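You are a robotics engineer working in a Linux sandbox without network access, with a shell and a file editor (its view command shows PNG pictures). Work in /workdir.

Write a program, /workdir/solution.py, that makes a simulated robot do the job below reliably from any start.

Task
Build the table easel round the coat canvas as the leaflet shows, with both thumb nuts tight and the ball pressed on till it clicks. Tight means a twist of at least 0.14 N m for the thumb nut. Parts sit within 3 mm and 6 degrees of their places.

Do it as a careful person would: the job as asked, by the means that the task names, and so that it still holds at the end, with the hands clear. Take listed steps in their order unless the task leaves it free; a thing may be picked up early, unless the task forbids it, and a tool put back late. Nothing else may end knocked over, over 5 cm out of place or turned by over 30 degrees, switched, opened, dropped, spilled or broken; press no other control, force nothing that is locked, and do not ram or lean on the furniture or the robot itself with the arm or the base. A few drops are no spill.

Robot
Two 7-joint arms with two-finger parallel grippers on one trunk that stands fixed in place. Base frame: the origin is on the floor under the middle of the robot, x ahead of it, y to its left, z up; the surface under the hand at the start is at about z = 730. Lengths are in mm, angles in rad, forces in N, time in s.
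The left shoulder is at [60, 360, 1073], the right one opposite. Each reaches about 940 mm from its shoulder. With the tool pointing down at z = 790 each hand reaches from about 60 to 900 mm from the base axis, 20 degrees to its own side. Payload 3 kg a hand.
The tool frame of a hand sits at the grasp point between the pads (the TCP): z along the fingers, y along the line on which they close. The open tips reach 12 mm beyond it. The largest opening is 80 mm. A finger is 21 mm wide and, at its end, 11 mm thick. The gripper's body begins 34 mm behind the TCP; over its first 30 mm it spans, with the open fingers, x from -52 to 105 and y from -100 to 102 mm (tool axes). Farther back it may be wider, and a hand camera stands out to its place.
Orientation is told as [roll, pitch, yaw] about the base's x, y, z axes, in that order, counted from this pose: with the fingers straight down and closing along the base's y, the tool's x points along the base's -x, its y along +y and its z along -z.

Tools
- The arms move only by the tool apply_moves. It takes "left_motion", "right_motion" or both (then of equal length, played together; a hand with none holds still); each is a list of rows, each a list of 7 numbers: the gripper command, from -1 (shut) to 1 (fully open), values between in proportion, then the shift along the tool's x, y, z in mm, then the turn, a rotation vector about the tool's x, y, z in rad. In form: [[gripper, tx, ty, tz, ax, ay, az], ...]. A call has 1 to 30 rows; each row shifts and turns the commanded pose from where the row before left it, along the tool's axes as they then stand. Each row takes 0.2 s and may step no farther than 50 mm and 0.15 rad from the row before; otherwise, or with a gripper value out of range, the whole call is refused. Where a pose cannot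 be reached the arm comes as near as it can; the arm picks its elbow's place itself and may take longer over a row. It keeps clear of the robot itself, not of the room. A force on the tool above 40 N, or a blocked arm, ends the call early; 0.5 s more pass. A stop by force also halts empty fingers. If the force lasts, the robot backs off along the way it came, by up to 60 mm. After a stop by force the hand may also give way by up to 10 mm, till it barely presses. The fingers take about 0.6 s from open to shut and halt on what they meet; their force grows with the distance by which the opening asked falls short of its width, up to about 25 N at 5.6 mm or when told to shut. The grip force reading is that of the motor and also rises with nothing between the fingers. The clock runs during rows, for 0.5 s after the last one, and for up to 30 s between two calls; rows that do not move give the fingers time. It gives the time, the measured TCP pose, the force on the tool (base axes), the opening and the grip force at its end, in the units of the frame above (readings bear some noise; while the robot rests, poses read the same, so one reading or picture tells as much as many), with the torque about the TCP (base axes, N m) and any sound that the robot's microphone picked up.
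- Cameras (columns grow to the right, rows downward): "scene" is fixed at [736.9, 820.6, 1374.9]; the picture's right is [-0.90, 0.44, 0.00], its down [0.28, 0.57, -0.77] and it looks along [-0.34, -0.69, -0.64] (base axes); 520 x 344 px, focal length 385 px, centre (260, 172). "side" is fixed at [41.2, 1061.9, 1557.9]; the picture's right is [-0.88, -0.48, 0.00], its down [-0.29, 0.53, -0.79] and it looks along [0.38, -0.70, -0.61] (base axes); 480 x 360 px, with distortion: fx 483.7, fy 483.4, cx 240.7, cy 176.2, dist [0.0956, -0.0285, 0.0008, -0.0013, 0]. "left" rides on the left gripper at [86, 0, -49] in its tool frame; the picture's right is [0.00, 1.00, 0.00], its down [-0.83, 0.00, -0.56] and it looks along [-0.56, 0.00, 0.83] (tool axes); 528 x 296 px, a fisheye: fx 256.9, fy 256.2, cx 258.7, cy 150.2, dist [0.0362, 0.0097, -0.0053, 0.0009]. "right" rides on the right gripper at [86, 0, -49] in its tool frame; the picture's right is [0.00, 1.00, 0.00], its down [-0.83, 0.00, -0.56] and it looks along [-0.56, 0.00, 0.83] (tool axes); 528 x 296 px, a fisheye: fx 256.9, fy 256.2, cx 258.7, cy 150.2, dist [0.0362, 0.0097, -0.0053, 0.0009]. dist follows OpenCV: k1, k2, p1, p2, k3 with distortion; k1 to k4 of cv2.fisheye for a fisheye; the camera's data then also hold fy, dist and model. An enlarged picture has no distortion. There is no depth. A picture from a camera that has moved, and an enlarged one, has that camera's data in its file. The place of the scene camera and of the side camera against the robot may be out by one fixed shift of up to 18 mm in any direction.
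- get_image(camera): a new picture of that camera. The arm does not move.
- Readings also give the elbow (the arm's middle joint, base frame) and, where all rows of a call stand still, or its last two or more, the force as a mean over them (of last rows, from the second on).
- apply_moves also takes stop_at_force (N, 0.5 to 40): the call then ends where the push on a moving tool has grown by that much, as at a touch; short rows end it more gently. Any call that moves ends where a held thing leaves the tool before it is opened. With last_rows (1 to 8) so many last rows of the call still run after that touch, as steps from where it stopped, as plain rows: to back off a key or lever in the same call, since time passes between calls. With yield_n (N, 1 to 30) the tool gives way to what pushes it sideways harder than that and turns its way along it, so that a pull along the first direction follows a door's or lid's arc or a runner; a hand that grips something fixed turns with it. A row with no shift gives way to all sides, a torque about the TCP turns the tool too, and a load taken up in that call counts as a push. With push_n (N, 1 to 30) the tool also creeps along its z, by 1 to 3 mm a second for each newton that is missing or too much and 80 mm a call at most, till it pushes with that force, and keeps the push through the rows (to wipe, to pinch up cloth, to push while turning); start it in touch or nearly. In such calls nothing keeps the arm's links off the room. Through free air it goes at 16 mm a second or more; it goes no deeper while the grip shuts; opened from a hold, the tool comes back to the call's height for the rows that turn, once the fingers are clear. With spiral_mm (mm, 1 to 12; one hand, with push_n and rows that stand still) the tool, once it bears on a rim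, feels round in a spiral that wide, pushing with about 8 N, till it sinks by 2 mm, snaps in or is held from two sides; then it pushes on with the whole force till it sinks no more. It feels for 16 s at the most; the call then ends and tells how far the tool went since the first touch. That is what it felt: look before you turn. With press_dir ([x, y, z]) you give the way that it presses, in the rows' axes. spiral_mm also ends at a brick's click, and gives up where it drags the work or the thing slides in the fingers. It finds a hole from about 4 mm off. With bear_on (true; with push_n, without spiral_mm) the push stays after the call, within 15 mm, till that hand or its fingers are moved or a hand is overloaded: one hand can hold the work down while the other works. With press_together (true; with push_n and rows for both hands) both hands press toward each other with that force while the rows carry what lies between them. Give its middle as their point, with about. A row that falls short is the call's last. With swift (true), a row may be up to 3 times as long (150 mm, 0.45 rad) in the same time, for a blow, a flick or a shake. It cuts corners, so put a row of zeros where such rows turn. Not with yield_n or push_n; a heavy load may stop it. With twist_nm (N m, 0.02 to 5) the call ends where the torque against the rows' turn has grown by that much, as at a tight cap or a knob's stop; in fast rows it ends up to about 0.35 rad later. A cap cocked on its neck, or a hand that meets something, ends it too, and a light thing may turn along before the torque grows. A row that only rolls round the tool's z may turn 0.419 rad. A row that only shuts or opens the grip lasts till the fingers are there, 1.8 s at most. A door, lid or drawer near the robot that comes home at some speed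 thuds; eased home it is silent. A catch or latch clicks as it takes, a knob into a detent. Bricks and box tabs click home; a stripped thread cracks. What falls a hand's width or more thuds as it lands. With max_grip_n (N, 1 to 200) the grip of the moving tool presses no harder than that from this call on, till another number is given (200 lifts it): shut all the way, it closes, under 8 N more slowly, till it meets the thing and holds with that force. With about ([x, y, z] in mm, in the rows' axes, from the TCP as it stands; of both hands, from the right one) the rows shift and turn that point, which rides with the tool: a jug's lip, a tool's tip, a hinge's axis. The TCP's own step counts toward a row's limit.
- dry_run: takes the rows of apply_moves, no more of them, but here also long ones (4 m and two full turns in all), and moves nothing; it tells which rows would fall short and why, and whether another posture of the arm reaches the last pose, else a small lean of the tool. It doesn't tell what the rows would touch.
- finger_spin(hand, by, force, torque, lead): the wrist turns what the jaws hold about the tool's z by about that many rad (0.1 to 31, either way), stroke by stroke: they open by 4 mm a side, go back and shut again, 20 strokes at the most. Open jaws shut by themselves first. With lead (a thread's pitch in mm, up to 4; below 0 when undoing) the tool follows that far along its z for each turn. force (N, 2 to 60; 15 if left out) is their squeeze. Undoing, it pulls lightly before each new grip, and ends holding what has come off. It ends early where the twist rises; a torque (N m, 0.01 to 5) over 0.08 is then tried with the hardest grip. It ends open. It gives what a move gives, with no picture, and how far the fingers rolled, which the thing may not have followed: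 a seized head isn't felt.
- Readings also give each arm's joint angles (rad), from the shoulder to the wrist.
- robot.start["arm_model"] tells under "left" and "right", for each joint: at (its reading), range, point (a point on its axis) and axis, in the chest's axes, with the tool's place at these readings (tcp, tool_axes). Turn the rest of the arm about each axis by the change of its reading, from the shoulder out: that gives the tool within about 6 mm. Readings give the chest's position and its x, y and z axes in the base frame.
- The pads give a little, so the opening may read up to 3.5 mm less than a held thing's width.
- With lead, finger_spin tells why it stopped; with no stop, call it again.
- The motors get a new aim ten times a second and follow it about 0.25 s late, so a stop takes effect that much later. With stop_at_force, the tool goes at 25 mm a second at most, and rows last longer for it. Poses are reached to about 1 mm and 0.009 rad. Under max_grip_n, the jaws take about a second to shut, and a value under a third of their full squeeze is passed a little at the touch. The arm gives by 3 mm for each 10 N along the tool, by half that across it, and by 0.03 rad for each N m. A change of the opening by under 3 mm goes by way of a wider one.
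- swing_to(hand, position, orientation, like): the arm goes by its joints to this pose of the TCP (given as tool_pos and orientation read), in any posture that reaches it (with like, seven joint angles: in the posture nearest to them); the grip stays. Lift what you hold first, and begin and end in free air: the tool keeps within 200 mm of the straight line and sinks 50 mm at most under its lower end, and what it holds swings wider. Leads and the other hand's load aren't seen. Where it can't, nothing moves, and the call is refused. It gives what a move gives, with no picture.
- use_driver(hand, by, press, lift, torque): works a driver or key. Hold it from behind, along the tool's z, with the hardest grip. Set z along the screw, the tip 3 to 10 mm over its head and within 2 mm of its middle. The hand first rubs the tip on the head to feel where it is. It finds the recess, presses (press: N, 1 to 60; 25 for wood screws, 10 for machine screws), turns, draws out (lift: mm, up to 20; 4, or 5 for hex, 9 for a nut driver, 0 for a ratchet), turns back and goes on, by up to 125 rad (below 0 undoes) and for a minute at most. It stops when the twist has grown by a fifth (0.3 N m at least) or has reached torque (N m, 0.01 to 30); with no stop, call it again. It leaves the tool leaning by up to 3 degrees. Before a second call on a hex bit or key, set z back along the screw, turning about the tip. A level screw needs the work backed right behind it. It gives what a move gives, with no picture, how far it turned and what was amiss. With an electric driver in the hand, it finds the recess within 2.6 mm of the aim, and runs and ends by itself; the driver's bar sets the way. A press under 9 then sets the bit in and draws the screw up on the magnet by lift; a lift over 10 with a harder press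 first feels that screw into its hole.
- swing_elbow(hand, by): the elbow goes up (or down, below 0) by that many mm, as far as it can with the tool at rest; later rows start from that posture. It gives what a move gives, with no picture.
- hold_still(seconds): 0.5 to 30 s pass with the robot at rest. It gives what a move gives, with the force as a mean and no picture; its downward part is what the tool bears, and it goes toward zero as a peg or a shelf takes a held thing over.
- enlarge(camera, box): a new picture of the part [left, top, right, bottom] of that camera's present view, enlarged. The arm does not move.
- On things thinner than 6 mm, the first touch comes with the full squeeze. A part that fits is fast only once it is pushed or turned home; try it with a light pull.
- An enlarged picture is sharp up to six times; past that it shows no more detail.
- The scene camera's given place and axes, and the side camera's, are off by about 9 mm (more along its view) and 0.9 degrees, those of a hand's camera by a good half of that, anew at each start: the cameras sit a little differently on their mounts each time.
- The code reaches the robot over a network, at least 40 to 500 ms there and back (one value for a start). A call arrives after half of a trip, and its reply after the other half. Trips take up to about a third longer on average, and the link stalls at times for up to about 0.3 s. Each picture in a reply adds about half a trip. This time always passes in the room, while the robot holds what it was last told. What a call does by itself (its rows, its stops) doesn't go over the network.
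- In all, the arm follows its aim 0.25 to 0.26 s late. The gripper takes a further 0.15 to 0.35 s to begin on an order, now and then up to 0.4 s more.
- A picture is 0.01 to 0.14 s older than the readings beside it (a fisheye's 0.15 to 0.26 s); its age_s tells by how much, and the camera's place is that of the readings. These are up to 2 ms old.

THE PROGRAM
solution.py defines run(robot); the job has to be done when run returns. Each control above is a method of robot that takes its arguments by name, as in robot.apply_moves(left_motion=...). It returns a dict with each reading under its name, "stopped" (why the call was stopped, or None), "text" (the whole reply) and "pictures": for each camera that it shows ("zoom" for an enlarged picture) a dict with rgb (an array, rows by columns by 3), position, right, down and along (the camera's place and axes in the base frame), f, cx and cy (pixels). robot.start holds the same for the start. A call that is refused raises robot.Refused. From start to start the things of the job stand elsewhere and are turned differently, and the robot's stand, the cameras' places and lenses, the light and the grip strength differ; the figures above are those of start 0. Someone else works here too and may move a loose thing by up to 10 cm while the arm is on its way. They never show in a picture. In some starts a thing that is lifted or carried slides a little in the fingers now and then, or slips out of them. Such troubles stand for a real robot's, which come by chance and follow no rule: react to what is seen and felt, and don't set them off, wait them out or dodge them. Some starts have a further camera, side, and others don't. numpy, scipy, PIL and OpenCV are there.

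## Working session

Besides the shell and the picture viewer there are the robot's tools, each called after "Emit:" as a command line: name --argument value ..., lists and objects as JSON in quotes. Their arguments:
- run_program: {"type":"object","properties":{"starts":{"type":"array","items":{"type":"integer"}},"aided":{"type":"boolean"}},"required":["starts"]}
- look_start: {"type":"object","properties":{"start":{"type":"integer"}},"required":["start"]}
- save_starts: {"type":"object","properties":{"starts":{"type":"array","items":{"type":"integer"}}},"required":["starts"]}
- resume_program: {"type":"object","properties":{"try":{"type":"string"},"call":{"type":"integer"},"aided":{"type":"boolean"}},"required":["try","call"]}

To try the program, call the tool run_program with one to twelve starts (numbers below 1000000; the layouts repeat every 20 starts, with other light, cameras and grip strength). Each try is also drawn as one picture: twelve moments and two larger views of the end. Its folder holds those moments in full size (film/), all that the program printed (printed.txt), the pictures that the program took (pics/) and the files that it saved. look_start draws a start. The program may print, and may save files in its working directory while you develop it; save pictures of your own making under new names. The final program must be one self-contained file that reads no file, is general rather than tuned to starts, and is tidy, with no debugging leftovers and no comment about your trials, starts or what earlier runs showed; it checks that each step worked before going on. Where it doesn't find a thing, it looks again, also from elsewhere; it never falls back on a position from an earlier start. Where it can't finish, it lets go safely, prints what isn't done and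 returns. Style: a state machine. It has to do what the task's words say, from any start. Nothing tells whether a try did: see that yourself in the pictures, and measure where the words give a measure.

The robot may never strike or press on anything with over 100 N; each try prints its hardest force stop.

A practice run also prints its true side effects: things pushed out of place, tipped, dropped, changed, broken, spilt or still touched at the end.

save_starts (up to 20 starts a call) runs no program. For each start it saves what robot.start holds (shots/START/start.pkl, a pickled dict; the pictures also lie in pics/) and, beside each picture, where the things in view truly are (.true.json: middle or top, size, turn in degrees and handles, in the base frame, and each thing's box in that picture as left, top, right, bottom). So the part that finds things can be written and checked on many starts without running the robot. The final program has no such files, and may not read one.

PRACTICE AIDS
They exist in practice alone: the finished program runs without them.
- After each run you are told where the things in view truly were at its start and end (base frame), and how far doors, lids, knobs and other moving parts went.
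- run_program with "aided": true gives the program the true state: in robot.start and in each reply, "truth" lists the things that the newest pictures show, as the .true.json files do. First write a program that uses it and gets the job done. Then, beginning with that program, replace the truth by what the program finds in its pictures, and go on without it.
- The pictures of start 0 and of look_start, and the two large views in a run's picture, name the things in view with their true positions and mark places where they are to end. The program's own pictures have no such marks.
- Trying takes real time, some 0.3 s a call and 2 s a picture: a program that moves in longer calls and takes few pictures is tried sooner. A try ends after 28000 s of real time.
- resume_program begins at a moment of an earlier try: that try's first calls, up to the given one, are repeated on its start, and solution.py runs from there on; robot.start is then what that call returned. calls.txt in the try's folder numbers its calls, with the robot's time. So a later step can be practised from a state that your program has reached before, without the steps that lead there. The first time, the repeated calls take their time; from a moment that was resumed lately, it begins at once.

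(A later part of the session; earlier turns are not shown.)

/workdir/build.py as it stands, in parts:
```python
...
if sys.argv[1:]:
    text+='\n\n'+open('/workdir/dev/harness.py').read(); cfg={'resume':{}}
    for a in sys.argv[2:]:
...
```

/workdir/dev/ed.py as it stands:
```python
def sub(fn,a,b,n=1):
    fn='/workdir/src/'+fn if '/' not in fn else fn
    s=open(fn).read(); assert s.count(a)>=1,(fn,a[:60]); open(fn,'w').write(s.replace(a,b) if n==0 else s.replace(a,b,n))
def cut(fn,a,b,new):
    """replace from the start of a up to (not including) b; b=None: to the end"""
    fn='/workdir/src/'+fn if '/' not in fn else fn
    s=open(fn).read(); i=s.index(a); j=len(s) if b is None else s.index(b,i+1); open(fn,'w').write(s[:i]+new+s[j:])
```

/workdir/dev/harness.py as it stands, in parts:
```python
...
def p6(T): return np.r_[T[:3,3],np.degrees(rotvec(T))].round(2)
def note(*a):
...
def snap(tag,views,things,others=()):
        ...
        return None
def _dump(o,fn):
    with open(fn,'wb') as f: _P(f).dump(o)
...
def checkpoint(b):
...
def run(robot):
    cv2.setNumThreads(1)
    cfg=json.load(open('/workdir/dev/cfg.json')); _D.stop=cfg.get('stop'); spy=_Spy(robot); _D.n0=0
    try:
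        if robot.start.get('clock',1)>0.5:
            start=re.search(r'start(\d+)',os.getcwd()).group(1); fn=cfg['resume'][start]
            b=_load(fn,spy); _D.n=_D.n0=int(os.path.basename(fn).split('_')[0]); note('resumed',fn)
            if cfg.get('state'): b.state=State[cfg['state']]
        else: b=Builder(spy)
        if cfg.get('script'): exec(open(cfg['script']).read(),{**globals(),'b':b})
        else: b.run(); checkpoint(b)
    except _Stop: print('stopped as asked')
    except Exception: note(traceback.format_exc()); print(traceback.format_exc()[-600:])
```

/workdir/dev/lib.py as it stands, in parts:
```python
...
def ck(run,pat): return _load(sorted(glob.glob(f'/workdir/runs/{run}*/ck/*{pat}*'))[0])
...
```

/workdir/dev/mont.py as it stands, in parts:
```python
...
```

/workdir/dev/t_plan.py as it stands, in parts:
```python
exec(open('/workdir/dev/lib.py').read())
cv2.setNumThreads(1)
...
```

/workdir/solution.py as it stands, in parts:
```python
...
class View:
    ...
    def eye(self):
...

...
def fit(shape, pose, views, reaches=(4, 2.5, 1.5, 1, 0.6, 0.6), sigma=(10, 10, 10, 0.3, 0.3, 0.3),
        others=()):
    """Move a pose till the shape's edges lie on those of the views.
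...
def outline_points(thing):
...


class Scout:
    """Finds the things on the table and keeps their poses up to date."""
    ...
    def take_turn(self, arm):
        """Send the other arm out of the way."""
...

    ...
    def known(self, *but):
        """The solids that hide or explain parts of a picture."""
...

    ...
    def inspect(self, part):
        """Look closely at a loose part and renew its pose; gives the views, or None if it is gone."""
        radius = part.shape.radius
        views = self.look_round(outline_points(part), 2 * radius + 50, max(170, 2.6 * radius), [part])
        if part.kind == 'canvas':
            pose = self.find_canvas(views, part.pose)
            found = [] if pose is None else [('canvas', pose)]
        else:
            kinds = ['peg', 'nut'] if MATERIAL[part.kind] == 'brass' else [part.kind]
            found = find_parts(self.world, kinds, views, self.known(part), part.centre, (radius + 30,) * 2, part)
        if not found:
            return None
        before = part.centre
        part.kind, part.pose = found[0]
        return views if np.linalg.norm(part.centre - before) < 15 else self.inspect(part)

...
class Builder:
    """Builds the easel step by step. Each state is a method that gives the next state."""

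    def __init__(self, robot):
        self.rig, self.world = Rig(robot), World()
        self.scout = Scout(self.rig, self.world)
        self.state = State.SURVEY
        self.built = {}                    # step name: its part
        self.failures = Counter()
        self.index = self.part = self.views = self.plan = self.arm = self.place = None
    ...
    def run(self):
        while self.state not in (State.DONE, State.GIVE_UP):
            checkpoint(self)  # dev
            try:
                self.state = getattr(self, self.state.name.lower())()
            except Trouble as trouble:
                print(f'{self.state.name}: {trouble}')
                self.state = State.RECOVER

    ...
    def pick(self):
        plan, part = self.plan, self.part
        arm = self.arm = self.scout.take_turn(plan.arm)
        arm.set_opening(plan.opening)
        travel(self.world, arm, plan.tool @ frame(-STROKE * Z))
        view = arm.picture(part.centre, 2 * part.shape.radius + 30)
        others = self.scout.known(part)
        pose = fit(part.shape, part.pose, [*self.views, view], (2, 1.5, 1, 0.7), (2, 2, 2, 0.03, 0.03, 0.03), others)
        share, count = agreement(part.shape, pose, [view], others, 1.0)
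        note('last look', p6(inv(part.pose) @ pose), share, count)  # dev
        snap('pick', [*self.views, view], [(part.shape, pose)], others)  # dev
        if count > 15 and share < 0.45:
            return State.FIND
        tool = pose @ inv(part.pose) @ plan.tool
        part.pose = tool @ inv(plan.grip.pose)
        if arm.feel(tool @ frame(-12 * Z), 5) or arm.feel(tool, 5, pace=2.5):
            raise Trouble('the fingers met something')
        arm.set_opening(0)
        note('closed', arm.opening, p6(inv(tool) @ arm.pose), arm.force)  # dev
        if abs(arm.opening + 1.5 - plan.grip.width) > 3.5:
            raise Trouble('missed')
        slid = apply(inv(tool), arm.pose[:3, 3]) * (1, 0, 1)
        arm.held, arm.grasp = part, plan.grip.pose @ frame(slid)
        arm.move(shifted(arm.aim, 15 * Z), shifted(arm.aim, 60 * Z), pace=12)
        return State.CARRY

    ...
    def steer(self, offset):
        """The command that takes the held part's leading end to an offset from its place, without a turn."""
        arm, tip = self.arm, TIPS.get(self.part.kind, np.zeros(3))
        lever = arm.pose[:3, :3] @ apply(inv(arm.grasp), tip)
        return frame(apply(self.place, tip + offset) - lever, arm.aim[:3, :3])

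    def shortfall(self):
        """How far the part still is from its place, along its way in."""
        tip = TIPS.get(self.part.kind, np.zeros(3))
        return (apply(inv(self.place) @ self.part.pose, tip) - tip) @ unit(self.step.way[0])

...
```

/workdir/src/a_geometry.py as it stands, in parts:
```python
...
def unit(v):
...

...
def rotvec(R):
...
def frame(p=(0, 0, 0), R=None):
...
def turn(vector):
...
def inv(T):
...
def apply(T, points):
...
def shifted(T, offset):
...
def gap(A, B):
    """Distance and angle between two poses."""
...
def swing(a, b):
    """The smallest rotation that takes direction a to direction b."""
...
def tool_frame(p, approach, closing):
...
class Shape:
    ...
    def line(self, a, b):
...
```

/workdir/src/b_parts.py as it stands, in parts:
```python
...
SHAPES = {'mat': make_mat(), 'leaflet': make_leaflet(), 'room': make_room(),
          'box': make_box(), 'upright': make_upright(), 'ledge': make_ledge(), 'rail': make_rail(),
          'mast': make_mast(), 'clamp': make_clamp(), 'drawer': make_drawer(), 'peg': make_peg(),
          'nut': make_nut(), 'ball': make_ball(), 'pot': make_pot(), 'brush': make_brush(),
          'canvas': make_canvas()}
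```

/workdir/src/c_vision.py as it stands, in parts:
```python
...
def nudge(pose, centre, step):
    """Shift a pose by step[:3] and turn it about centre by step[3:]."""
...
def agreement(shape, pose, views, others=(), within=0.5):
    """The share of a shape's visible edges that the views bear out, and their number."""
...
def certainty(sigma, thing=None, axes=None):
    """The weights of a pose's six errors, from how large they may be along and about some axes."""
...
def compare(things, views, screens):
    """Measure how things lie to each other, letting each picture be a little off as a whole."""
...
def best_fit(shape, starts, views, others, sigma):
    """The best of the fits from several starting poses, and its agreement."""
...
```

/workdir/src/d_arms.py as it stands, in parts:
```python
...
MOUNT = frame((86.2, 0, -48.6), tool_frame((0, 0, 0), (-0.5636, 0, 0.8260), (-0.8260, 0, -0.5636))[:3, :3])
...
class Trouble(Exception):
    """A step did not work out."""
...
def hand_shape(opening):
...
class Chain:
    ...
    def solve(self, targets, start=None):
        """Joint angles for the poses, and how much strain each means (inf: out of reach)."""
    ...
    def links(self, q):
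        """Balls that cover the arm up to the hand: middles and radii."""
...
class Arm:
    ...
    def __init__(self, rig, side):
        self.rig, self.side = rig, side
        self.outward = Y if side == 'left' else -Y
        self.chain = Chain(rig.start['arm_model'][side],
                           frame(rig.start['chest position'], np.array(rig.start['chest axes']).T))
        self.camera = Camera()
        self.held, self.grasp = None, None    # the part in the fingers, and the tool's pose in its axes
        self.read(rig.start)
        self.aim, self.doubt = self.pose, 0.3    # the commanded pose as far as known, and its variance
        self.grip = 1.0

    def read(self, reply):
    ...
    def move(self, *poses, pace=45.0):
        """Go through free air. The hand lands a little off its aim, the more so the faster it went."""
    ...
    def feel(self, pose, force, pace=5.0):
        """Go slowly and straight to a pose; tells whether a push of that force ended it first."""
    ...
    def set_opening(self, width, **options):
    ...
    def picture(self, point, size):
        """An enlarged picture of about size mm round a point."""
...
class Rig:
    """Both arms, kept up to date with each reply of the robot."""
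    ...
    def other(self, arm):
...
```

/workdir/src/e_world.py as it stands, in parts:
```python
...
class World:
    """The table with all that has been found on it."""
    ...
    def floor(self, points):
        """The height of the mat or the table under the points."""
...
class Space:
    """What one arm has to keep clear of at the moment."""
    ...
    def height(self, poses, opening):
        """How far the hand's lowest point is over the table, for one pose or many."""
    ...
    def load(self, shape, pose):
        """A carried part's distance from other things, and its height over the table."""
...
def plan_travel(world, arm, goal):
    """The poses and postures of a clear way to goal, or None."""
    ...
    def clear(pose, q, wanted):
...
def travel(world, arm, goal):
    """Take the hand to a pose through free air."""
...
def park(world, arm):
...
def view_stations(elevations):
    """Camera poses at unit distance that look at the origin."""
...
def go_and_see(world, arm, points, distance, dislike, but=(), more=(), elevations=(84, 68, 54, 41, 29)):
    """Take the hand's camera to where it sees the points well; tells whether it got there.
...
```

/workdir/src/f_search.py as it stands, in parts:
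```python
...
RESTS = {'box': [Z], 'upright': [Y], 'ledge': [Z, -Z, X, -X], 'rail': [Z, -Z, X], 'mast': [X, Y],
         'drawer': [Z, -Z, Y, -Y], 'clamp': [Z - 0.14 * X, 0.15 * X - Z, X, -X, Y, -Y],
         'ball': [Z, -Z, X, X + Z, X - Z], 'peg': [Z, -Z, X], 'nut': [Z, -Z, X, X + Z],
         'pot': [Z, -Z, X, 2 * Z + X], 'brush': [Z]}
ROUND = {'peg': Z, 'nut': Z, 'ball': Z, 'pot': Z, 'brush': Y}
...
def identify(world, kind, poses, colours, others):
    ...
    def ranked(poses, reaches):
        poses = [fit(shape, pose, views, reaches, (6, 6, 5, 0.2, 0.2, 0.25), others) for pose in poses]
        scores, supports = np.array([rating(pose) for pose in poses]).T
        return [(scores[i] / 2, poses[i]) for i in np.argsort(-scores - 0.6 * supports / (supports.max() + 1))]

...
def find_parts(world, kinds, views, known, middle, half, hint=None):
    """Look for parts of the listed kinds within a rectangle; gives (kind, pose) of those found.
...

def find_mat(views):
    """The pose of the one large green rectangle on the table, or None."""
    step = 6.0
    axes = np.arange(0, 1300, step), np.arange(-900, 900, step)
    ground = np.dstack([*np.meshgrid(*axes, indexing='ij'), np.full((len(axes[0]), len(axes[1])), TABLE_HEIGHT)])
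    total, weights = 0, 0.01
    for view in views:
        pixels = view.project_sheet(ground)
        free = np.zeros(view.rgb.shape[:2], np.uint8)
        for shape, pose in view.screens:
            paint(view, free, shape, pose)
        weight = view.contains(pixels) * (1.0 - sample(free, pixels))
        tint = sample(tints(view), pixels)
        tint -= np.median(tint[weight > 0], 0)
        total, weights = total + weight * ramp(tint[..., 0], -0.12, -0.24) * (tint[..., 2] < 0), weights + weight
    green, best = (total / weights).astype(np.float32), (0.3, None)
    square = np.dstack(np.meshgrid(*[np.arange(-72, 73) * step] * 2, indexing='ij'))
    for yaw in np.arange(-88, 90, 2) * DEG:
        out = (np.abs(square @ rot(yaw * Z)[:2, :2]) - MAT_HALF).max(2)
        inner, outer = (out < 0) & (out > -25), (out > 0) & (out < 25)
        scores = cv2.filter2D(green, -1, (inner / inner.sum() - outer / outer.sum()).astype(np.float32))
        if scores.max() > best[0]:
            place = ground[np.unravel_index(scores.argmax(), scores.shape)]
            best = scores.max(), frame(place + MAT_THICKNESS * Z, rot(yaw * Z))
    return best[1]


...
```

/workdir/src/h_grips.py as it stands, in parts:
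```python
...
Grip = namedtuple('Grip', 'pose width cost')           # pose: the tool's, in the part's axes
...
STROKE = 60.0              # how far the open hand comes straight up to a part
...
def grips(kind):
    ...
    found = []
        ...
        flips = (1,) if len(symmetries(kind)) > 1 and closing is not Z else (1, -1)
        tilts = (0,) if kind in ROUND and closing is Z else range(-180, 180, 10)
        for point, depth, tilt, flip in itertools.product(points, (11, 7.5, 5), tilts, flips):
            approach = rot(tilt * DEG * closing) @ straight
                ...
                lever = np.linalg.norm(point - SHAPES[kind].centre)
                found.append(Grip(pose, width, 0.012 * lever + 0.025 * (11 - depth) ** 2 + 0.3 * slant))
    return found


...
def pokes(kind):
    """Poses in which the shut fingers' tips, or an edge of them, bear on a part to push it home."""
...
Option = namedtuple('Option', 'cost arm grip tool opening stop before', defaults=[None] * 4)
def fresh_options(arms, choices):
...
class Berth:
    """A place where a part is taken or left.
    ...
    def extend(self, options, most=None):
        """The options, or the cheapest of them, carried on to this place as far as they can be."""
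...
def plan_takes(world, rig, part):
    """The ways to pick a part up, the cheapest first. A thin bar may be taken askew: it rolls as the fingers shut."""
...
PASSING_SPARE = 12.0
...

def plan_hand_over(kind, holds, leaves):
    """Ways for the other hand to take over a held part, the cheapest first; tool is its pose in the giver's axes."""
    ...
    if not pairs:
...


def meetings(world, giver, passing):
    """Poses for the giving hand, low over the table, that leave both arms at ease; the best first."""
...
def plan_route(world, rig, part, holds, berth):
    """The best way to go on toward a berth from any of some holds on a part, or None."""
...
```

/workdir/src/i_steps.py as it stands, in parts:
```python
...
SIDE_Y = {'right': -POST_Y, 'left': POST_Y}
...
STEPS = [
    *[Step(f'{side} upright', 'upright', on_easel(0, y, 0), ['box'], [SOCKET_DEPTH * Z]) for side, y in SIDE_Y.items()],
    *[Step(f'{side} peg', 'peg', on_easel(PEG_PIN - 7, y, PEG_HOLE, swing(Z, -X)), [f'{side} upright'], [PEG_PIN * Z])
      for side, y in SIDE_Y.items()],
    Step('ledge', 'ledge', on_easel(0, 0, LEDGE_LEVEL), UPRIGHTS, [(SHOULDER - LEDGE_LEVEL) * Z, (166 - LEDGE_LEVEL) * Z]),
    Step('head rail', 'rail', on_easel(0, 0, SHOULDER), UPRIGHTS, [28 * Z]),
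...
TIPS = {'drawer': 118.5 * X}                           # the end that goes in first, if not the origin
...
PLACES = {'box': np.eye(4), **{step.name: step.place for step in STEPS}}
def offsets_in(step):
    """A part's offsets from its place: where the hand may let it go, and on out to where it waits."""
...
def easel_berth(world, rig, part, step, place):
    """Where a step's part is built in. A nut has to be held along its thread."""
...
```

```bash
cd /workdir; cat > src/k_builder.py <<'E'
# ---------------------------------------------------------------------------
# The state machine
# ---------------------------------------------------------------------------

State = enum.Enum('State', 'SURVEY NEXT_STEP FIND PICK CARRY HAND_OVER PUT_DOWN ALIGN INSERT SCREW RELEASE '
                           'VERIFY PUSH RECOVER DONE GIVE_UP')


class Builder:
    """Builds the easel step by step. Each state is a method that gives the next state."""

    def __init__(self, robot):
        self.rig, self.world = Rig(robot), World()
        self.scout = Scout(self.rig, self.world)
        self.state = State.SURVEY
        self.built = {}                    # step name: its part
        self.failures = Counter()
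        self.index = self.part = self.views = self.option = self.arm = None

    def run(self):
        while self.state not in (State.DONE, State.GIVE_UP):
            checkpoint(self)  # dev
            try:
                self.state = getattr(self, self.state.name.lower())()
            except Trouble as trouble:
                print(f'{self.state.name}: {trouble}')
                note('TROUBLE', trouble)  # dev
                self.state = State.RECOVER

    # ----- where the present step's part belongs -----

    @property
    def step(self):
        return STEPS[self.index]

    def place(self, offset=(0, 0, 0)):
        """The part's pose at an offset from its place, going by how the parts that carry it really stand."""
        step = self.step
        poses = [self.built[name].pose @ inv(PLACES[name]) @ step.place @ frame(offset) for name in step.on]
        if len(poses) == 1:
            return poses[0]
        right, left = (apply(pose, y * Y) for pose, y in zip(poses, SIDE_Y.values()))
        return tool_frame((right + left) / 2, poses[0][:3, 2] + poses[1][:3, 2], left - right)

    def berth(self):
        return easel_berth(self.world, self.rig, self.part, self.step, self.place())

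    def shortfall(self):
        """How far the part still is from its place, along its way in."""
        return apply(inv(self.place()), self.part.pose[:3, 3]) @ unit(self.step.way[0])

    # ----- states -----

    def survey(self):
        self.scout.survey()
        self.built['box'] = self.scout.box
        return State.NEXT_STEP

    def next_step(self):
        self.index = next((i for i, step in enumerate(STEPS) if step.name not in self.built), None)
        return State.DONE if self.index is None else State.FIND

    def find(self):
        """Look at the part, and choose a grip from which it can go on to its place."""
        self.part, self.views = self.scout.find(self.step.kind, self.place()[:3, 3])
        route = plan_route(self.world, self.rig, self.part, plan_takes(self.world, self.rig, self.part), self.berth())
        if not route:
            raise Trouble(f'the {self.step.name} cannot be gripped where it lies')
        self.option = route.option.before
        note('part', p6(self.part.pose), 'plan', route.by, self.option.arm.side, self.option.cost, route.option.cost, 'grip', p6(self.option.grip.pose), 'z', self.option.tool[:3, 2], self.option.opening)  # dev
        return State.PICK

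    def pick(self):
        take, part = self.option, self.part
        arm = self.arm = self.scout.take_turn(take.arm)
        arm.set_opening(take.opening)
        travel(self.world, arm, take.tool @ frame(-STROKE * Z))
        view, others = arm.picture(part.centre, 2 * part.shape.radius + 30), self.scout.known(part)
        pose = fit(part.shape, part.pose, [*self.views, view], (2, 1.5, 1, 0.7), (2, 2, 1, 0.003, 0.003, 0.03), others)
        share, count = agreement(part.shape, pose, [view], others, 1.0)
        note('last look', p6(inv(part.pose) @ pose), share, count)  # dev
        snap('pick', [*self.views, view], [(part.shape, pose)], others)  # dev
        if count > 15 and share < 0.45:
            raise Trouble(f'the {self.step.name} is no longer where it was')
        grasp(arm, part, pose @ inv(part.pose) @ take.tool, take.grip)
        arm.move(shifted(arm.aim, 15 * Z), shifted(arm.aim, 60 * Z), pace=12)
        return State.CARRY

    def carry(self):
        """Take the part to where it waits at the easel, or else see to a change of the grip."""
        arm, berth = self.arm, self.berth()
        route = plan_route(self.world, self.rig, self.part, [Option(0, arm, Grip(arm.grasp, arm.width, 0))], berth)
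        if not route:
            raise Trouble(f'the {self.step.name} cannot go on as it is held')
        self.option = route.option
        note('route', route.by, route.option.cost, 'z', route.option.tool[:3, 2], 'x', route.option.tool[:3, 0], route.option.opening, route.option.stop)  # dev
        if route.by != 'direct':
            return State.HAND_OVER if route.by == 'hand_over' else State.PUT_DOWN
        arm.grasp = inv(berth.way[0]) @ self.option.tool
        travel(self.world, arm, berth.way[-1] @ arm.grasp)
        return State.ALIGN

    def hand_over(self):
        giver, taker, part, passing = self.arm, self.option.arm, self.part, self.option
        self.scout.take_turn(giver)
        meeting = next((pose for pose in meetings(self.world, giver, passing)
                        if plan_travel(self.world, giver, pose)), None)
        if meeting is None:
            raise Trouble('the hands find no place to meet')
        travel(self.world, giver, meeting)
        taker.set_opening(passing.opening)
        planned = giver.grasp
        self.measure_grasp(self.watch(outline_points(part), [part], []))
        if (np.array(gap(inv(planned), inv(giver.grasp))) > (2.5, 0.08)).any():
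            return State.CARRY
        moved = (giver.pose @ inv(giver.grasp) - giver.pose @ inv(planned))[:3, 3]
        tool = giver.pose @ passing.tool
        tool = tool @ frame((moved @ tool[:3, 1]) * Y)
        travel(self.world, taker, tool @ frame(-STROKE * Z))
        hold = inv(giver.pose @ inv(planned)) @ giver.pose @ passing.tool
        grasp(taker, part, tool, passing.grip._replace(pose=hold))
        self.arm = taker
        release(self.world, giver, giver.width + PASSING_SPARE)
        park(self.world, giver)
        return State.CARRY

    def put_down(self):
        arm, put = self.arm, self.option
        self.scout.take_turn(arm)
        travel(self.world, arm, shifted(put.tool, 60 * Z))
        if not (arm.feel(shifted(put.tool, 8 * Z), 3) or arm.feel(shifted(put.tool, -8 * Z), 3, pace=1.2)):
            raise Trouble('the table was not felt')
        note('put', p6(inv(put.tool) @ arm.pose))  # dev
        release(self.world, arm, put.opening)
        return State.FIND

    def watch(self, points, but, more):
        """Pictures of some points: one from the working hand, and two from the free one as it keeps clear of more."""
        watcher, middle = self.rig.other(self.arm), points.mean(0)
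        size = 2 * np.linalg.norm(points - middle, axis=1).max() + 60
        taken = []

        def dislike(directions):
            return 0.5 * np.abs(directions[:, 2] - 0.5) + sum(
                5 * np.maximum(np.abs(directions @ unit(view.eye - middle)) - 0.55, 0) for view in taken)

        for _ in range(2):
            if go_and_see(self.world, watcher, points, max(170, size), dislike, but, more, (54, 41, 29, 17)):
                taken.append(watcher.picture(middle, size))
        return [self.arm.picture(middle, size), *taken]

    def play(self):
        """The certainty of the held part's pose: it can slide between the pads and turn about their line."""
        tilt = 0.05 if self.part.kind in ROUND else 0.003
        return certainty((4, 0.2, 4, tilt, 0.1, tilt), self.part, self.arm.pose)

    def measure_grasp(self, views):
        arm, part = self.arm, self.part
        slides = [np.eye(4), *[frame(d * axis) for d in (-6, 6) for axis in (X, Z)], turn(0.13 * Y), turn(-0.13 * Y)]
        starts = [arm.pose @ slide @ inv(arm.grasp) for slide in slides]
        pose, share = best_fit(part.shape, starts, views, self.scout.known(part), self.play())
        note('in hand', p6(inv(arm.pose) @ pose @ arm.grasp), share)  # dev
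        snap('held', views, [(part.shape, pose)], self.scout.known(part))  # dev
        part.pose, arm.grasp = pose, inv(pose) @ arm.pose

    def measure_together(self, views, weights):
        """Renew the poses of the part and of those that carry it from the same pictures."""
        things = {self.part: weights}
        for name in self.step.on:
            support = self.built[name]
            before = support.pose  # dev
            if name == 'box':
                things[support] = certainty((2, 2, 2, 0.002, 0.002, 0.01))
            else:
                nominal = self.built['box'].pose @ PLACES[name]
                things[support] = certainty((1.5, 1.5, 1.5, 0.02, 0.02, 0.02), support, support.pose)
                support.pose, share = best_fit(support.shape, [support.pose, nominal], views, self.scout.known(support), things[support])
                note('support', name, p6(inv(before) @ support.pose), share)  # dev
        compare(things, views, [thing for thing in self.world.things if thing.kind not in ('mat', 'room')])
        note('supports', [p6(inv(self.built['box'].pose @ PLACES[name]) @ self.built[name].pose) for name in self.step.on], p6(self.built['box'].pose))  # dev
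        snap(self.state.name, views, [(t.shape, t.pose) for t in things], self.scout.known())  # dev

    def align(self):
        """Measure how the part lies in the fingers and against its place."""
        arm, part, step = self.arm, self.part, self.step
        hand, way = hand_shape(round(self.option.opening)), [self.place(offset) for offset in offsets_in(step)]
        more = [(hand, pose @ arm.grasp) for pose in way[::2]] + [(hand, way[0] @ arm.grasp @ frame(-STROKE * Z))]
        entry = apply(self.place(step.way[-1]), part.shape.vertices[::1 + len(part.shape.vertices) // 40])
        views = self.watch(np.vstack([outline_points(part), entry]), [part, *map(self.built.get, step.on)], more)
        planned = arm.grasp
        self.measure_grasp(views)
        self.measure_together(views, self.play())
        arm.grasp = inv(part.pose) @ arm.pose
        note('joint', p6(inv(planned) @ arm.grasp))  # dev
        if (np.array(gap(planned, arm.grasp)) > (4, 0.08)).any():
            return State.CARRY
        return State.INSERT

    def steer(self, offset):
        """The command that takes the held part's leading end to an offset from its place, without a turn."""
        arm, tip = self.arm, TIPS.get(self.part.kind, np.zeros(3))
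        lever = arm.pose[:3, :3] @ apply(inv(arm.grasp), tip)
        return frame(apply(self.place(offset), tip) - lever, arm.aim[:3, :3])

    def insert(self):
        arm, step = self.arm, self.step
        axis, offsets = unit(step.way[0]), offsets_in(step)
        last = offsets[self.option.stop]
        arm.move(self.place(step.way[-1] + 8 * unit(offsets[-1] - step.way[-1])) @ arm.grasp, pace=5)
        for offset in [step.way[-1] + 2 * axis, *step.way[-2::-1], last if last.any() else -5 * axis]:
            stopped = arm.feel(self.steer(offset), 12, pace=2)
            note('insert', offset, stopped, p6(inv(self.place()) @ self.part.pose), self.place()[:3, :3].T @ arm.force)  # dev
            if stopped:
                break
        if step.kind == 'nut':
            return State.SCREW
        if self.shortfall() > last @ axis + 3:
            raise Trouble('blocked')
        return State.RELEASE

    def release(self):
        release(self.world, self.arm, self.option.opening)
        return State.VERIFY

    def verify(self):
        """See that the part is there, and how far in."""
        part, place, axis = self.part, self.place(), unit(self.step.way[0])
        views = [arm.picture(part.centre, 2 * part.shape.radius + 60) for arm in self.rig.arms]
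        weights = certainty((*(0.7 + 3 * np.abs(axis)), 0.02, 0.02, 0.02), part, place)
        starts = [place @ frame(short * axis) for short in np.arange(0, max(self.shortfall(), 0) + 6, 5)]
        part.pose, share = best_fit(part.shape, starts, views, self.scout.known(part), weights)
        self.measure_together(views, weights)
        note('verify', p6(inv(self.place()) @ part.pose), share)  # dev
        if self.shortfall() > 1.8:
            return State.PUSH
        part.built_in, self.built[self.step.name] = True, part
        return State.NEXT_STEP

    def push(self):
        """Press the part home with the fingertips."""
        part, axis = self.part, unit(self.step.way[0])
        start = self.shortfall() + 12
        way = [self.place(short * axis) for short in np.linspace(0, start, int(start / 18) + 2)]
        options = Berth(self.world, self.rig, part, way, (0,)).extend(fresh_options(self.rig.arms, pokes(part.kind)))
        if not options:
            raise Trouble(f'the fingers cannot get at the {self.step.name}')
        arm = self.arm = options[0].arm
        hold = inv(way[0]) @ options[0].tool
        note('push', arm.side, options[0].cost, p6(hold), options[0].tool[:3, 2])  # dev
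        self.scout.take_turn(arm)
        arm.set_opening(0)
        travel(self.world, arm, way[-1] @ hold @ frame(-30 * Z))
        arm.move(way[-1] @ hold, pace=8)
        stopped = arm.feel(frame((self.place(-4 * axis) @ hold)[:3, 3], arm.aim[:3, :3]), 10, pace=2)
        note('pushed', stopped, p6(inv(way[0]) @ arm.pose @ inv(hold)))  # dev
        arm.move(way[-1] @ hold, pace=8)
        back_out(self.world, arm)
        arm.set_opening(60)
        return State.VERIFY

    def recover(self):
        return State.GIVE_UP


def run(robot):
    cv2.setNumThreads(1)
    Builder(robot).run()
E
cat > src/j_handling.py <<'E'
# ---------------------------------------------------------------------------
# Taking hold and letting go
# ---------------------------------------------------------------------------

def grasp(arm, part, tool, grip):
    """Bring the open fingers straight up to a pose round a part, and shut them on it."""
    if (arm.feel(tool @ frame(-12 * Z), 5) or arm.feel(tool, 5, pace=2.5)) and gap(arm.pose, tool)[0] > 3.5:
        raise Trouble('the fingers met something on their way')
    arm.set_opening(0)
    note('closed', arm.opening, p6(inv(tool) @ arm.pose), arm.force)  # dev
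    if abs(arm.opening + 1 - grip.width) > 3.5:
        raise Trouble(f'the fingers did not shut on the {part.kind} as they should')
    arm.held, arm.width = part, grip.width
    arm.grasp = grip.pose @ frame(apply(inv(tool), arm.pose[:3, 3]) * (1, 0, 1))


def back_out(world, arm):
    """Draw the hand straight back till it is clear."""
    space = Space(world, arm)
    for distance in range(int(STROKE), 150, 20):
        if space.hand(arm.aim @ frame(-distance * Z), arm.opening) > 15:
            break
    else:
        distance = STROKE
    arm.move(arm.aim @ frame(-distance * Z), pace=8)


def release(world, arm, opening):
    arm.held = None
    arm.set_opening(opening)
    note('released', arm.force, arm.opening)  # dev
    back_out(world, arm)
E
python3 - <<'E'
exec(open('dev/ed.py').read())
sub('d_arms.py',"""        self.read(rig.start)
""","""        self.width = 0.0                      # of the part, where it is held
        self.read(rig.start)
""")
sub('f_search.py','def find_mat(views):','''def lay_flat(world, kind, pose, views, others):
    """The nearest pose in which a part lies squarely on the table, if the pictures allow it; else its own."""
    shape, up = SHAPES[kind], pose[2, :3]
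    rests = [*unit(RESTS[kind]), *np.eye(3), *-np.eye(3)]
    if kind in ROUND:
        rests = [ROUND[kind], -ROUND[kind], unit(up * (1 - ROUND[kind]))]
    rest = max(rests, key=lambda rest: rest @ up)
    if rest @ up < (0.85 if kind == 'ball' else 0.97):
        return pose
    flat = nudge(pose, apply(pose, shape.centre), np.r_[0, 0, 0, rotvec(swing(pose[:3, :3] @ rest, Z))])
    points = apply(flat, shape.cloud)
    lift = (points[:, 2] - world.floor(points)).min()
    flat = fit(shape, shifted(flat, -lift * (lift < 4) * Z), views, (1.5, 1, 0.7),
               (3, 3, 0.2 if lift < 4 else 2, 0.001, 0.001, 0.1), others)
    shares = [agreement(shape, T, views, others, 0.8)[0] for T in (flat, pose)]
    note('lay flat', kind, np.degrees(np.arccos(min(rest @ up, 1))), lift, tuple(shares))  # dev
    return flat if shares[0] > shares[1] - 0.04 else pose


def find_mat(views):''')
sub('g_scout.py',"""            found = find_parts(self.world, kinds, views, self.known(part), part.centre, (radius + 30,) * 2, part)
""","""            others = self.known(part)
            found = [(kind, lay_flat(self.world, kind, pose, views, others)) for kind, pose in
                     find_parts(self.world, kinds, views, others, part.centre, (radius + 30,) * 2, part)]
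""")
E
python3 build.py dev resume=016:0139_right_peg_FIND stop='nut SCREW'
```

```text
try 016_start0 call 139 0139_right_peg_FIND.pkl
2439 lines
```

Emit:
resume_program --try "016_start0" --call 139

```text
start 0: the program ran to its end; ended at 224 s after 0 calls; force stops 0; side effects: none; picture: runs/019_start0/film.png
truly, at the start (base frame, mm): easel upright middle [415.0, 417.0, 753.0], turned 104.0 degrees; brass peg middle [693.0, -191.0, 750.0], turned 138.0 degrees; easel upright middle [467.0, 417.0, 753.0], turned 104.0 degrees; brass peg middle [481.0, 159.0, 744.0], turned -157.0 degrees; easel ledge middle [559.0, 440.0, 746.0], turned 52.0 degrees; head rail middle [433.0, 218.0, 747.0], turned 82.0 degrees; easel mast middle [675.0, 416.0, 755.0], turned 148.0 degrees; coat canvas middle [670.0, -95.0, 813.0], turned -90.0 degrees; canvas clamp middle [385.0, -29.0, 746.0], turned -111.0 degrees; pencil drawer middle [576.0, -210.0, 746.0], turned -30.0 degrees; blue water pot middle [474.0, -166.0, 753.0], turned 28.0 degrees; short red brush middle [593.0, -45.0, 751.0], turned -180.0 degrees; thumb nut middle [404.0, 110.0, 745.0], turned 21.0 degrees; thumb nut middle [382.0, -263.0, 737.0], turned 48.0 degrees; ball finial middle [795.0, -88.0, 742.0], turned 169.0 degrees; easel box middle [587.0, 180.0, 770.0], turned -90.0 degrees
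truly, at the end (base frame, mm): easel upright middle [628.0, 230.0, 861.0], turned -90.0 degrees; brass peg middle [693.0, -191.0, 750.0], turned 138.0 degrees; easel upright middle [627.0, 130.0, 861.0], turned -90.0 degrees; brass peg middle [484.0, 160.0, 745.0], turned -157.0 degrees; easel ledge middle [559.0, 440.0, 746.0], turned 52.0 degrees; head rail middle [433.0, 218.0, 747.0], turned 82.0 degrees; easel mast middle [675.0, 416.0, 755.0], turned 150.0 degrees; coat canvas middle [670.0, -95.0, 813.0], turned -90.0 degrees; canvas clamp middle [385.0, -29.0, 746.0], turned -111.0 degrees; pencil drawer middle [576.0, -210.0, 746.0], turned -30.0 degrees; blue water pot middle [474.0, -166.0, 753.0], turned 28.0 degrees; short red brush middle [593.0, -45.0, 751.0], turned -180.0 degrees; thumb nut middle [404.0, 110.0, 745.0], turned 21.0 degrees; thumb nut middle [382.0, -263.0, 737.0], turned 48.0 degrees; ball finial middle [795.0, -88.0, 742.0], turned 169.0 degrees; easel box middle [587.0, 180.0, 770.0], turned -90.0 degrees
solution.py", line 2433, in run
    b=_load(fn,spy); _D.n=_D.n0=int(os.path.basename(fn).split('_')[0]); note('resumed',fn)
  File "solution.py", line 2412, in _load
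    return U(open(fn,'rb')).load()
           ~~~~~~~~~~~~~~~~~~~~~^^
  File "solution.py", line 2411, in persistent_load
    return robot if p[0]=='robot' else State[p[1]] if p[0]=='state' else globals()[p[1]] if p[0]=='class' else SHAPES[p[1]] if p[0]=='shape' else finger_shape(p[1]) if p[0]=='fingers' else hand_shape(p[1])
                                                                         ~~~~~~~~~^^^^^^
KeyError: 'Pick'
```

```bash
cd /workdir; python3 - <<'E'
exec(open('dev/ed.py').read())
sub('/workdir/dev/harness.py',"globals()[p[1]] if p[0]=='class'","globals().get(p[1],_Any) if p[0]=='class'")
sub('/workdir/dev/harness.py',"def _dump(o,fn):","class _Any:\n    def __new__(c,*a): return object.__new__(c)\ndef _dump(o,fn):")
sub('/workdir/dev/harness.py',"            if cfg.get('state')","""            for k in [k for k,v in vars(b).items() if hasattr(Builder,k) or isinstance(v,_Any)]: delattr(b,k)
            for k,v in vars(Builder(types.SimpleNamespace(start=pickle.load(open(f'/workdir/shots/{int(start)%20}/start.pkl','rb'))))).items():
                if k not in vars(b): setattr(b,k,v)
            if cfg.get('state')""")
E
python3 build.py dev resume=016:0139_right_peg_FIND stop='nut SCREW'
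```

```text
try 016_start0 call 139 0139_right_peg_FIND.pkl
2444 lines
```

Emit:
resume_program --try "016_start0" --call 139

```text
start 0: the program ran to its end; ended at 241 s after 9 calls; force stops 0; side effects: none; picture: runs/020_start0/film.png
truly, at the start (base frame, mm): easel upright middle [415.0, 417.0, 753.0], turned 104.0 degrees; brass peg middle [693.0, -191.0, 750.0], turned 138.0 degrees; easel upright middle [467.0, 417.0, 753.0], turned 104.0 degrees; brass peg middle [481.0, 159.0, 744.0], turned -157.0 degrees; easel ledge middle [559.0, 440.0, 746.0], turned 52.0 degrees; head rail middle [433.0, 218.0, 747.0], turned 82.0 degrees; easel mast middle [675.0, 416.0, 755.0], turned 148.0 degrees; coat canvas middle [670.0, -95.0, 813.0], turned -90.0 degrees; canvas clamp middle [385.0, -29.0, 746.0], turned -111.0 degrees; pencil drawer middle [576.0, -210.0, 746.0], turned -30.0 degrees; blue water pot middle [474.0, -166.0, 753.0], turned 28.0 degrees; short red brush middle [593.0, -45.0, 751.0], turned -180.0 degrees; thumb nut middle [404.0, 110.0, 745.0], turned 21.0 degrees; thumb nut middle [382.0, -263.0, 737.0], turned 48.0 degrees; ball finial middle [795.0, -88.0, 742.0], turned 169.0 degrees; easel box middle [587.0, 180.0, 770.0], turned -90.0 degrees
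truly, at the end (base frame, mm): easel upright middle [628.0, 230.0, 861.0], turned -90.0 degrees; brass peg middle [693.0, -191.0, 750.0], turned 138.0 degrees; easel upright middle [627.0, 130.0, 861.0], turned -90.0 degrees; brass peg middle [484.0, 160.0, 745.0], turned -157.0 degrees; easel ledge middle [559.0, 440.0, 746.0], turned 52.0 degrees; head rail middle [433.0, 218.0, 747.0], turned 82.0 degrees; easel mast middle [675.0, 416.0, 755.0], turned 150.0 degrees; coat canvas middle [670.0, -95.0, 813.0], turned -90.0 degrees; canvas clamp middle [385.0, -29.0, 746.0], turned -111.0 degrees; pencil drawer middle [576.0, -210.0, 746.0], turned -30.0 degrees; blue water pot middle [474.0, -166.0, 753.0], turned 28.0 degrees; short red brush middle [593.0, -45.0, 751.0], turned -180.0 degrees; thumb nut middle [404.0, 110.0, 745.0], turned 21.0 degrees; thumb nut middle [382.0, -263.0, 737.0], turned 48.0 degrees; ball finial middle [795.0, -88.0, 742.0], turned 169.0 degrees; easel work mat middle [540.0, 180.0, 744.0], turned -90.0 degrees
FIND: the right peg cannot be gripped where it lies
```

```bash
cd /workdir; cat runs/020_start0/log.txt | cut -c1-260
```

```text
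[139 0s] resumed /workdir/runs/016_start0/ck/0139_right_peg_FIND.pkl
[139 0s] == right_peg FIND cpu 1 real 0 mem 115
[148 240s] lay flat peg 0.38 0.85 (0.94, 0.94)
[148 240s] TROUBLE the right peg cannot be gripped where it lies
[148 240s] == right_peg RECOVER cpu 3 real 20 mem 123
[148 240s] == right_peg GIVE_UP cpu 3 real 20 mem 123
```

```bash
cd /workdir; python3 - <<'E'
exec(open('dev/ed.py').read())
sub('h_grips.py',"tilts = (0,) if kind in ROUND and closing is Z","tilts = range(-30, 31, 10) if kind in ROUND and closing is Z")
sub('h_grips.py',"(11, 7.5, 5), tilts","(11, 7.5, 5, 3), tilts")
sub('h_grips.py',"0.025 * (11 - depth) ** 2","0.004 * (11 - depth) ** 3")
E
cat > /tmp/a.py <<'E'
__name__='x'
exec(open('/workdir/dev/t_plan.py').read())
b=ck('020','RECOVER'); w,rig=b.world,b.rig
t=time.time(); takes=plan_takes(w,rig,b.part); print(len(takes),[(round(x.cost,1),x.grip.width,x.tool[:3,2].round(1)) for x in takes[:3]])
r=plan_route(w,rig,b.part,takes,b.berth()); print(r.by,r.option.cost,p6(r.option.tool),time.time()-t)
E
python3 /tmp/a.py; python3 build.py dev resume=016:0139_right_peg_FIND stop='nut SCREW'
```

```text
46 [(np.float64(1.7), 39, array([ 0.1,  0. , -1. ])), (np.float64(1.7), 39, array([ 0.1,  0. , -1. ])), (np.float64(1.8), 39, array([ 0.1,  0. , -1. ]))]
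stopover 4.318229980315946 [ 622.15 -522.97  745.63 -124.72  124.72    5.45] 19.826648712158203
try 016_start0 call 139 0139_right_peg_FIND.pkl
2444 lines
```

Emit:
resume_program --try "016_start0" --call 139

```text
start 0: the program ran to its end; ended at 533 s after 123 calls; force stops 0; side effects: ea ledge is still touched; picture: runs/021_start0/film.png
truly, at the start (base frame, mm): easel upright middle [415.0, 417.0, 753.0], turned 104.0 degrees; brass peg middle [693.0, -191.0, 750.0], turned 138.0 degrees; easel upright middle [467.0, 417.0, 753.0], turned 104.0 degrees; brass peg middle [481.0, 159.0, 744.0], turned -157.0 degrees; easel ledge middle [559.0, 440.0, 746.0], turned 52.0 degrees; head rail middle [433.0, 218.0, 747.0], turned 82.0 degrees; easel mast middle [675.0, 416.0, 755.0], turned 148.0 degrees; coat canvas middle [670.0, -95.0, 813.0], turned -90.0 degrees; canvas clamp middle [385.0, -29.0, 746.0], turned -111.0 degrees; pencil drawer middle [576.0, -210.0, 746.0], turned -30.0 degrees; blue water pot middle [474.0, -166.0, 753.0], turned 28.0 degrees; short red brush middle [593.0, -45.0, 751.0], turned -180.0 degrees; thumb nut middle [404.0, 110.0, 745.0], turned 21.0 degrees; thumb nut middle [382.0, -263.0, 737.0], turned 48.0 degrees; ball finial middle [795.0, -88.0, 742.0], turned 169.0 degrees; easel box middle [587.0, 180.0, 770.0], turned -90.0 degrees
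truly, at the end (base frame, mm): easel upright middle [635.0, 231.0, 861.0], turned -92.0 degrees; brass peg middle [615.0, 131.0, 816.0], turned 93.0 degrees; easel upright middle [630.0, 131.0, 861.0], turned -92.0 degrees; brass peg middle [596.0, 237.0, 793.0], turned -99.0 degrees; easel ledge middle [627.0, 179.0, 942.0], turned -89.0 degrees; head rail middle [433.0, 218.0, 747.0], turned 82.0 degrees; easel mast middle [675.0, 416.0, 755.0], turned 163.0 degrees; coat canvas middle [670.0, -95.0, 813.0], turned -90.0 degrees; canvas clamp middle [385.0, -29.0, 746.0], turned -111.0 degrees; pencil drawer middle [576.0, -210.0, 746.0], turned -30.0 degrees; blue water pot middle [474.0, -166.0, 753.0], turned 28.0 degrees; short red brush middle [593.0, -45.0, 751.0], turned -180.0 degrees; thumb nut middle [404.0, 110.0, 745.0], turned 21.0 degrees; thumb nut middle [382.0, -263.0, 737.0], turned 48.0 degrees; ball finial middle [795.0, -88.0, 742.0], turned 169.0 degrees; easel box middle [593.0, 182.0, 770.0], turned -92.0 degrees
INSERT: blocked
```

```bash
cd /workdir; cat > dev/lg.sh <<'E'
#!/bin/bash
# lg.sh RUN [grep-pattern]: compact log
sed -e 's/array(//g; s/\])/]/g; s/  */ /g; s/\[ /[/g; s/ \]/]/g; s/ cpu.*//' /workdir/runs/$1*/log.txt | grep -E "${2:-.}" | cut -c1-${3:-230}
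E
chmod +x dev/lg.sh; dev/lg.sh 021
```

```text
[139 0s] resumed /workdir/runs/016_start0/ck/0139_right_peg_FIND.pkl
[139 0s] == right_peg FIND
[148 240s] lay flat peg 0.96 0.66 (0.94, 0.95)
[148 240s] part [490.94 142.54 744.45 -52.47 -78.25 -51.43] plan stopover right 1.39 4.02 grip [-9.87 0. 19.5 -77.6 54.34 -54.34] z [0.15 0.06 -0.99] 55
[148 240s] == right_peg PICK
[154 276s] last look [0.02 0.34 -0.16 0.4 0.01 0.] 0.77 80
[157 283s] closed 37.9 [0.13 1.06 -1.11 -0.04 -0.01 0.11] [-0.2 -0.2 0.3]
[158 285s] == right_peg CARRY
[158 285s] route stopover 2.51 z [0. 0.09 -1.] x [-0. -1. -0.09] 55 0
[158 285s] == right_peg PUT_DOWN
[162 311s] put [-0.31 1.05 -0.14 0.13 -0.21 0.22]
[163 312s] released [-0.4 -0.8 -0.5] 54.6
[164 314s] == right_peg FIND
[172 325s] lay flat peg 0.31 0.39 (0.95, 0.96)
[172 325s] part [693.21 -190.99 730.07 -0.01 -0.01 -2.48] plan direct right 0.46 0.86 grip [0. 0. 39.14 0. 150. 0.] z [-0.5 0.02 -0.87] 28.7
[172 325s] == right_peg PICK
[176 338s] last look [0.04 -0.34 0.04 -0.06 -0.11 0.05] 0.93 72
[179 345s] closed 11.9 [1.65 0.01 -2.04 0.23 -0.09 0.28] [-0.8 0.3 0.2]
[180 346s] == right_peg CARRY
[180 346s] route direct 0.26 z [0.78 0.02 -0.63] x [0.63 0.01 0.78] 22.7 0
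[181 354s] == right_peg ALIGN
[190 369s] in hand [-0.54 -0.06 -0.23 0.77 -0.16 0.27] 0.8
[190 369s] support right upright [0.01 -0.79 1.83 0.22 -0.39 -0.42] 0.9
[190 369s] supports [[-0.1 , 0.44, 0.89, 0.18, 0.43, 0.37]] [587.97 179.8 739.01 0. -0. 0.15]
[190 369s] joint [0.19 0.05 0.21 -0.56 0.33 -0.26]
[190 369s] == right_peg INSERT
[192 372s] insert [0. 0. 19.5] False [0.37 0.05 20.03 0.07 -0.01 -0.13] [0.26 0.09 -1.07]
[193 377s] insert [-0. -0. -5.] False [1.16 0.96 -3.01 0.23 -0.01 -0.14] [1.44 -0.94 5.98]
[193 377s] == right_peg RELEASE
[194 379s] released [-0.3 -0.1 0.3] 22.4
[195 382s] == right_peg VERIFY
[198 383s] support right upright [2.02 -1.26 -0.64 -0.4 -0.76 1.83] 0.89
[198 383s] supports [[1.75, -0.62, 0.26, -0.15, -0.25, 2.04]] [587.97 179.8 739.01 0. -0. 0.15]
[198 383s] verify [1.14 0.55 -0.43 0.2 0.48 -0.41] 0.86
[198 383s] == right_peg NEXT_STEP
[198 383s] == left_peg FIND
[209 410s] lay flat peg 0.03 0.71 (0.94, 0.95)
[209 410s] part [602.4 -521.62 736.45 -12.69 89.39 -13.76] plan direct right 2.56 3.37 grip [-12.94 0. 31. 0. 130. 0.] z [-0.64 -0.02 -0.77] 28.7
[209 410s] == left_peg PICK
[213 419s] last look [0.01 0.09 0.15 -0.08 0.01 -0.] 0.94 73
[216 425s] closed 11.8 [0.36 -0.97 -0.52 0.02 -0.19 -0.02] [0.3 0.2 0.6]
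[217 427s] == left_peg CARRY
[217 427s] route direct 0.79 z [0.51 -0.19 -0.84] x [0.86 0.13 0.49] 22.7 2
[219 436s] == left_peg ALIGN
[221 442s] in hand [0.49 0.03 -0.12 -1.59 -0.6 -0.43] 0.92
[221 442s] support left upright [-0.41 -4.02 -1.65 0.08 1.26 2.66] 0.86
[221 442s] supports [[-1.72, 2.44, -4.19, 1.91, 2.83, 1.58]] [587.97 179.8 739.01 0. -0. 0.15]
[221 442s] joint [-0.43 -0.04 0.11 1.62 0.64 0.62]
[221 442s] == left_peg INSERT
[223 446s] insert [0. 0. 19.5] False [0.24 0.27 19.87 -0.39 0.07 -0.18] [0.66 -0.98 -0.05]
[224 447s] insert [0. 0. 8.] False [0.93 0.87 10.27 -0.28 0.26 -0.24] [0.55 -0.44 4.7]
[224 447s] == left_peg RELEASE
[225 449s] released [0. -0.2 -0.8] 22.7
[226 452s] == left_peg VERIFY
[229 453s] support left upright [-2.98 -3.45 3.36 -1.81 -1.62 -3.14] 0.6
[229 453s] supports [[-4.63, -1.11, -0.84, 0.13, 1.35, -1.69]] [587.97 179.8 739.01 0. -0. 0.15]
[229 453s] verify [-3.76 3.16 -0.62 2.83 0.89 -1.72] 0.39
[229 453s] == left_peg NEXT_STEP
[229 453s] == ledge FIND
[240 482s] lay flat ledge 0.56 -0.05 (0.89, 0.89)
[240 482s] part [548.99 448.44 737.81 -0.03 -0.03 141.54] plan direct left 0.82 2.1 grip [-12.5 12.5 13.5 127.28 127.28 0.] z [0. 0. -1.] 67
[240 482s] == ledge PICK
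[244 492s] last look [0.24 -0.19 0.41 -0.1 -0.01 -0.02] 0.89 326
[247 499s] closed 50.2 [-1.34 0.17 -0.41 0.17 -0.04 0.12] [0.4 -0.7 -0.5]
[248 501s] == ledge CARRY
[248 501s] route direct 1.73 z [-0.15 -0. -0.99] x [-0.05 1. 0.01] 61 0
[250 512s] == ledge ALIGN
[259 526s] in hand [-0.52 0.65 -0.24 0.24 0.04 -0.2] 0.74
[259 526s] support right upright [3.41 0.41 0.35 0.26 -0.22 -2.72] 0.81
[259 526s] support left upright [-1.44 -0.25 1.41 0.07 0.4 0.97] 0.56
[259 526s] supports [[4.96, 0.35, 0.33, 0.2 , -0.54, -0.99], [-5.94, -1.04, 0.44, 0.2 , 1.6 , -0.43]] [587.97 179.8 739.01 0. -0. 0.15]
[259 526s] joint [0.52 -0.68 0.08 -0.27 -0.05 0.04]
[259 526s] == ledge INSERT
[261 530s] insert [0. 0. 126.65] False [0.63 -0.45 126.37 -0.15 -0.16 -2.7] [0.6 0.34 -0.42]
[262 533s] insert [0. 0. 96.65] True [2.06 -0.91 115.04 0.24 -0.46 -2.65] [0.17 -0.71 1.76]
[262 533s] TROUBLE blocked
[262 533s] == ledge RECOVER
[262 533s] == ledge GIVE_UP
```

```bash
cd /workdir; cat > /tmp/a.py <<'E'
exec(open('/workdir/dev/lib.py').read())
b=ck('021','left_peg_ALIGN'); w,rig=b.world,b.rig; arm=b.arm; watcher=rig.other(arm); part=b.part; step=b.step
print(p6(watcher.pose),watcher.opening,p6(arm.pose))
hand, way = hand_shape(round(b.option.opening)), [b.place(o) for o in offsets_in(step)]
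more = [(hand, pose @ arm.grasp) for pose in way[::2]] + [(hand, way[0] @ arm.grasp @ frame(-STROKE * Z))]
middle=part.centre
cameras = np.vstack([view_stations((54,41,29,17))] * 2); d=cameras[:,:3,3].copy(); st=np.repeat((1,1.45),len(d)//2)
cameras[:,:3,3]=middle+170*st[:,None]*d; poses=cameras@inv(MOUNT); q,s=watcher.chain.solve(poses)
sp=Space(w,watcher,more=more); ok=[i for i in np.argsort(s) if np.isfinite(s[i])]; print(len(ok))
R=np.array([(sp.hand(poses[i],80),sp.links(q[i],watcher),sp.height(poses[i],80)) for i in ok]); good=[i for i,r in zip(ok,R) if r[0]>28 and r[1]>28 and r[2]>55]
print((R>(28,28,55)).sum(0),len(good))
for i in good[:6]: print(d[i],st[i],s[i],bool(plan_travel(w,watcher,poses[i])))
E
python3 /tmp/a.py; grep -n "^2[12][0-9] " runs/021_start0/replies.txt | cut -c1-100 | sed -n 8,14p; ls runs/021_start0/snap | grep jpg | tr '\n' ' '
```

```text
[ 338.9   449.6  1150.7     0.18  179.88    0.27] 24.2 [568.2  239.9  832.1  161.76   6.29  44.04]
283
[  1  88 283] 1
[ 0.61 -0.44  0.66] 1.45 2.4706045007948694 False
78:217 apply_moves {'right_motion': '6 rows'} clock: 426.9 | left_tool_pos: [339.2, 449.8, 1150.5] |
79:218 apply_moves {'right_motion': '30 rows'} clock: 434.1 | left_tool_pos: [339.2, 449.6, 1150.6] 
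80:219 apply_moves {'right_motion': '8 rows'} clock: 436.5 | left_tool_pos: [338.9, 449.6, 1150.7] |
81:220 hold_still {'seconds': 0.6} clock: 442.4 | left_tool_pos: [339.1, 449.8, 1150.6] | left_orien
82:221 enlarge {'camera': 'right', 'box': [126, 37, 385, 296]} 1.68 times; it has an f, cx and cy of
83:222 apply_moves {'right_motion': '3 rows'} clock: 444.1 | left_tool_pos: [339.2, 449.8, 1150.6] |
84:223 apply_moves {'right_motion': '3 rows', 'stop_at_force': 12} clock: 445.5 | left_tool_pos: [33
0154_pick.jpg 0176_pick.jpg 0190_ALIGN.jpg 0190_held.jpg 0198_VERIFY.jpg 0213_pick.jpg 0221_ALIGN.jpg 0221_held.jpg 0229_VERIFY.jpg 0244_pick.jpg 0259_ALIGN.jpg 0259_held.jpg 
```

View /workdir/runs/021_start0/snap/0190_ALIGN.jpg

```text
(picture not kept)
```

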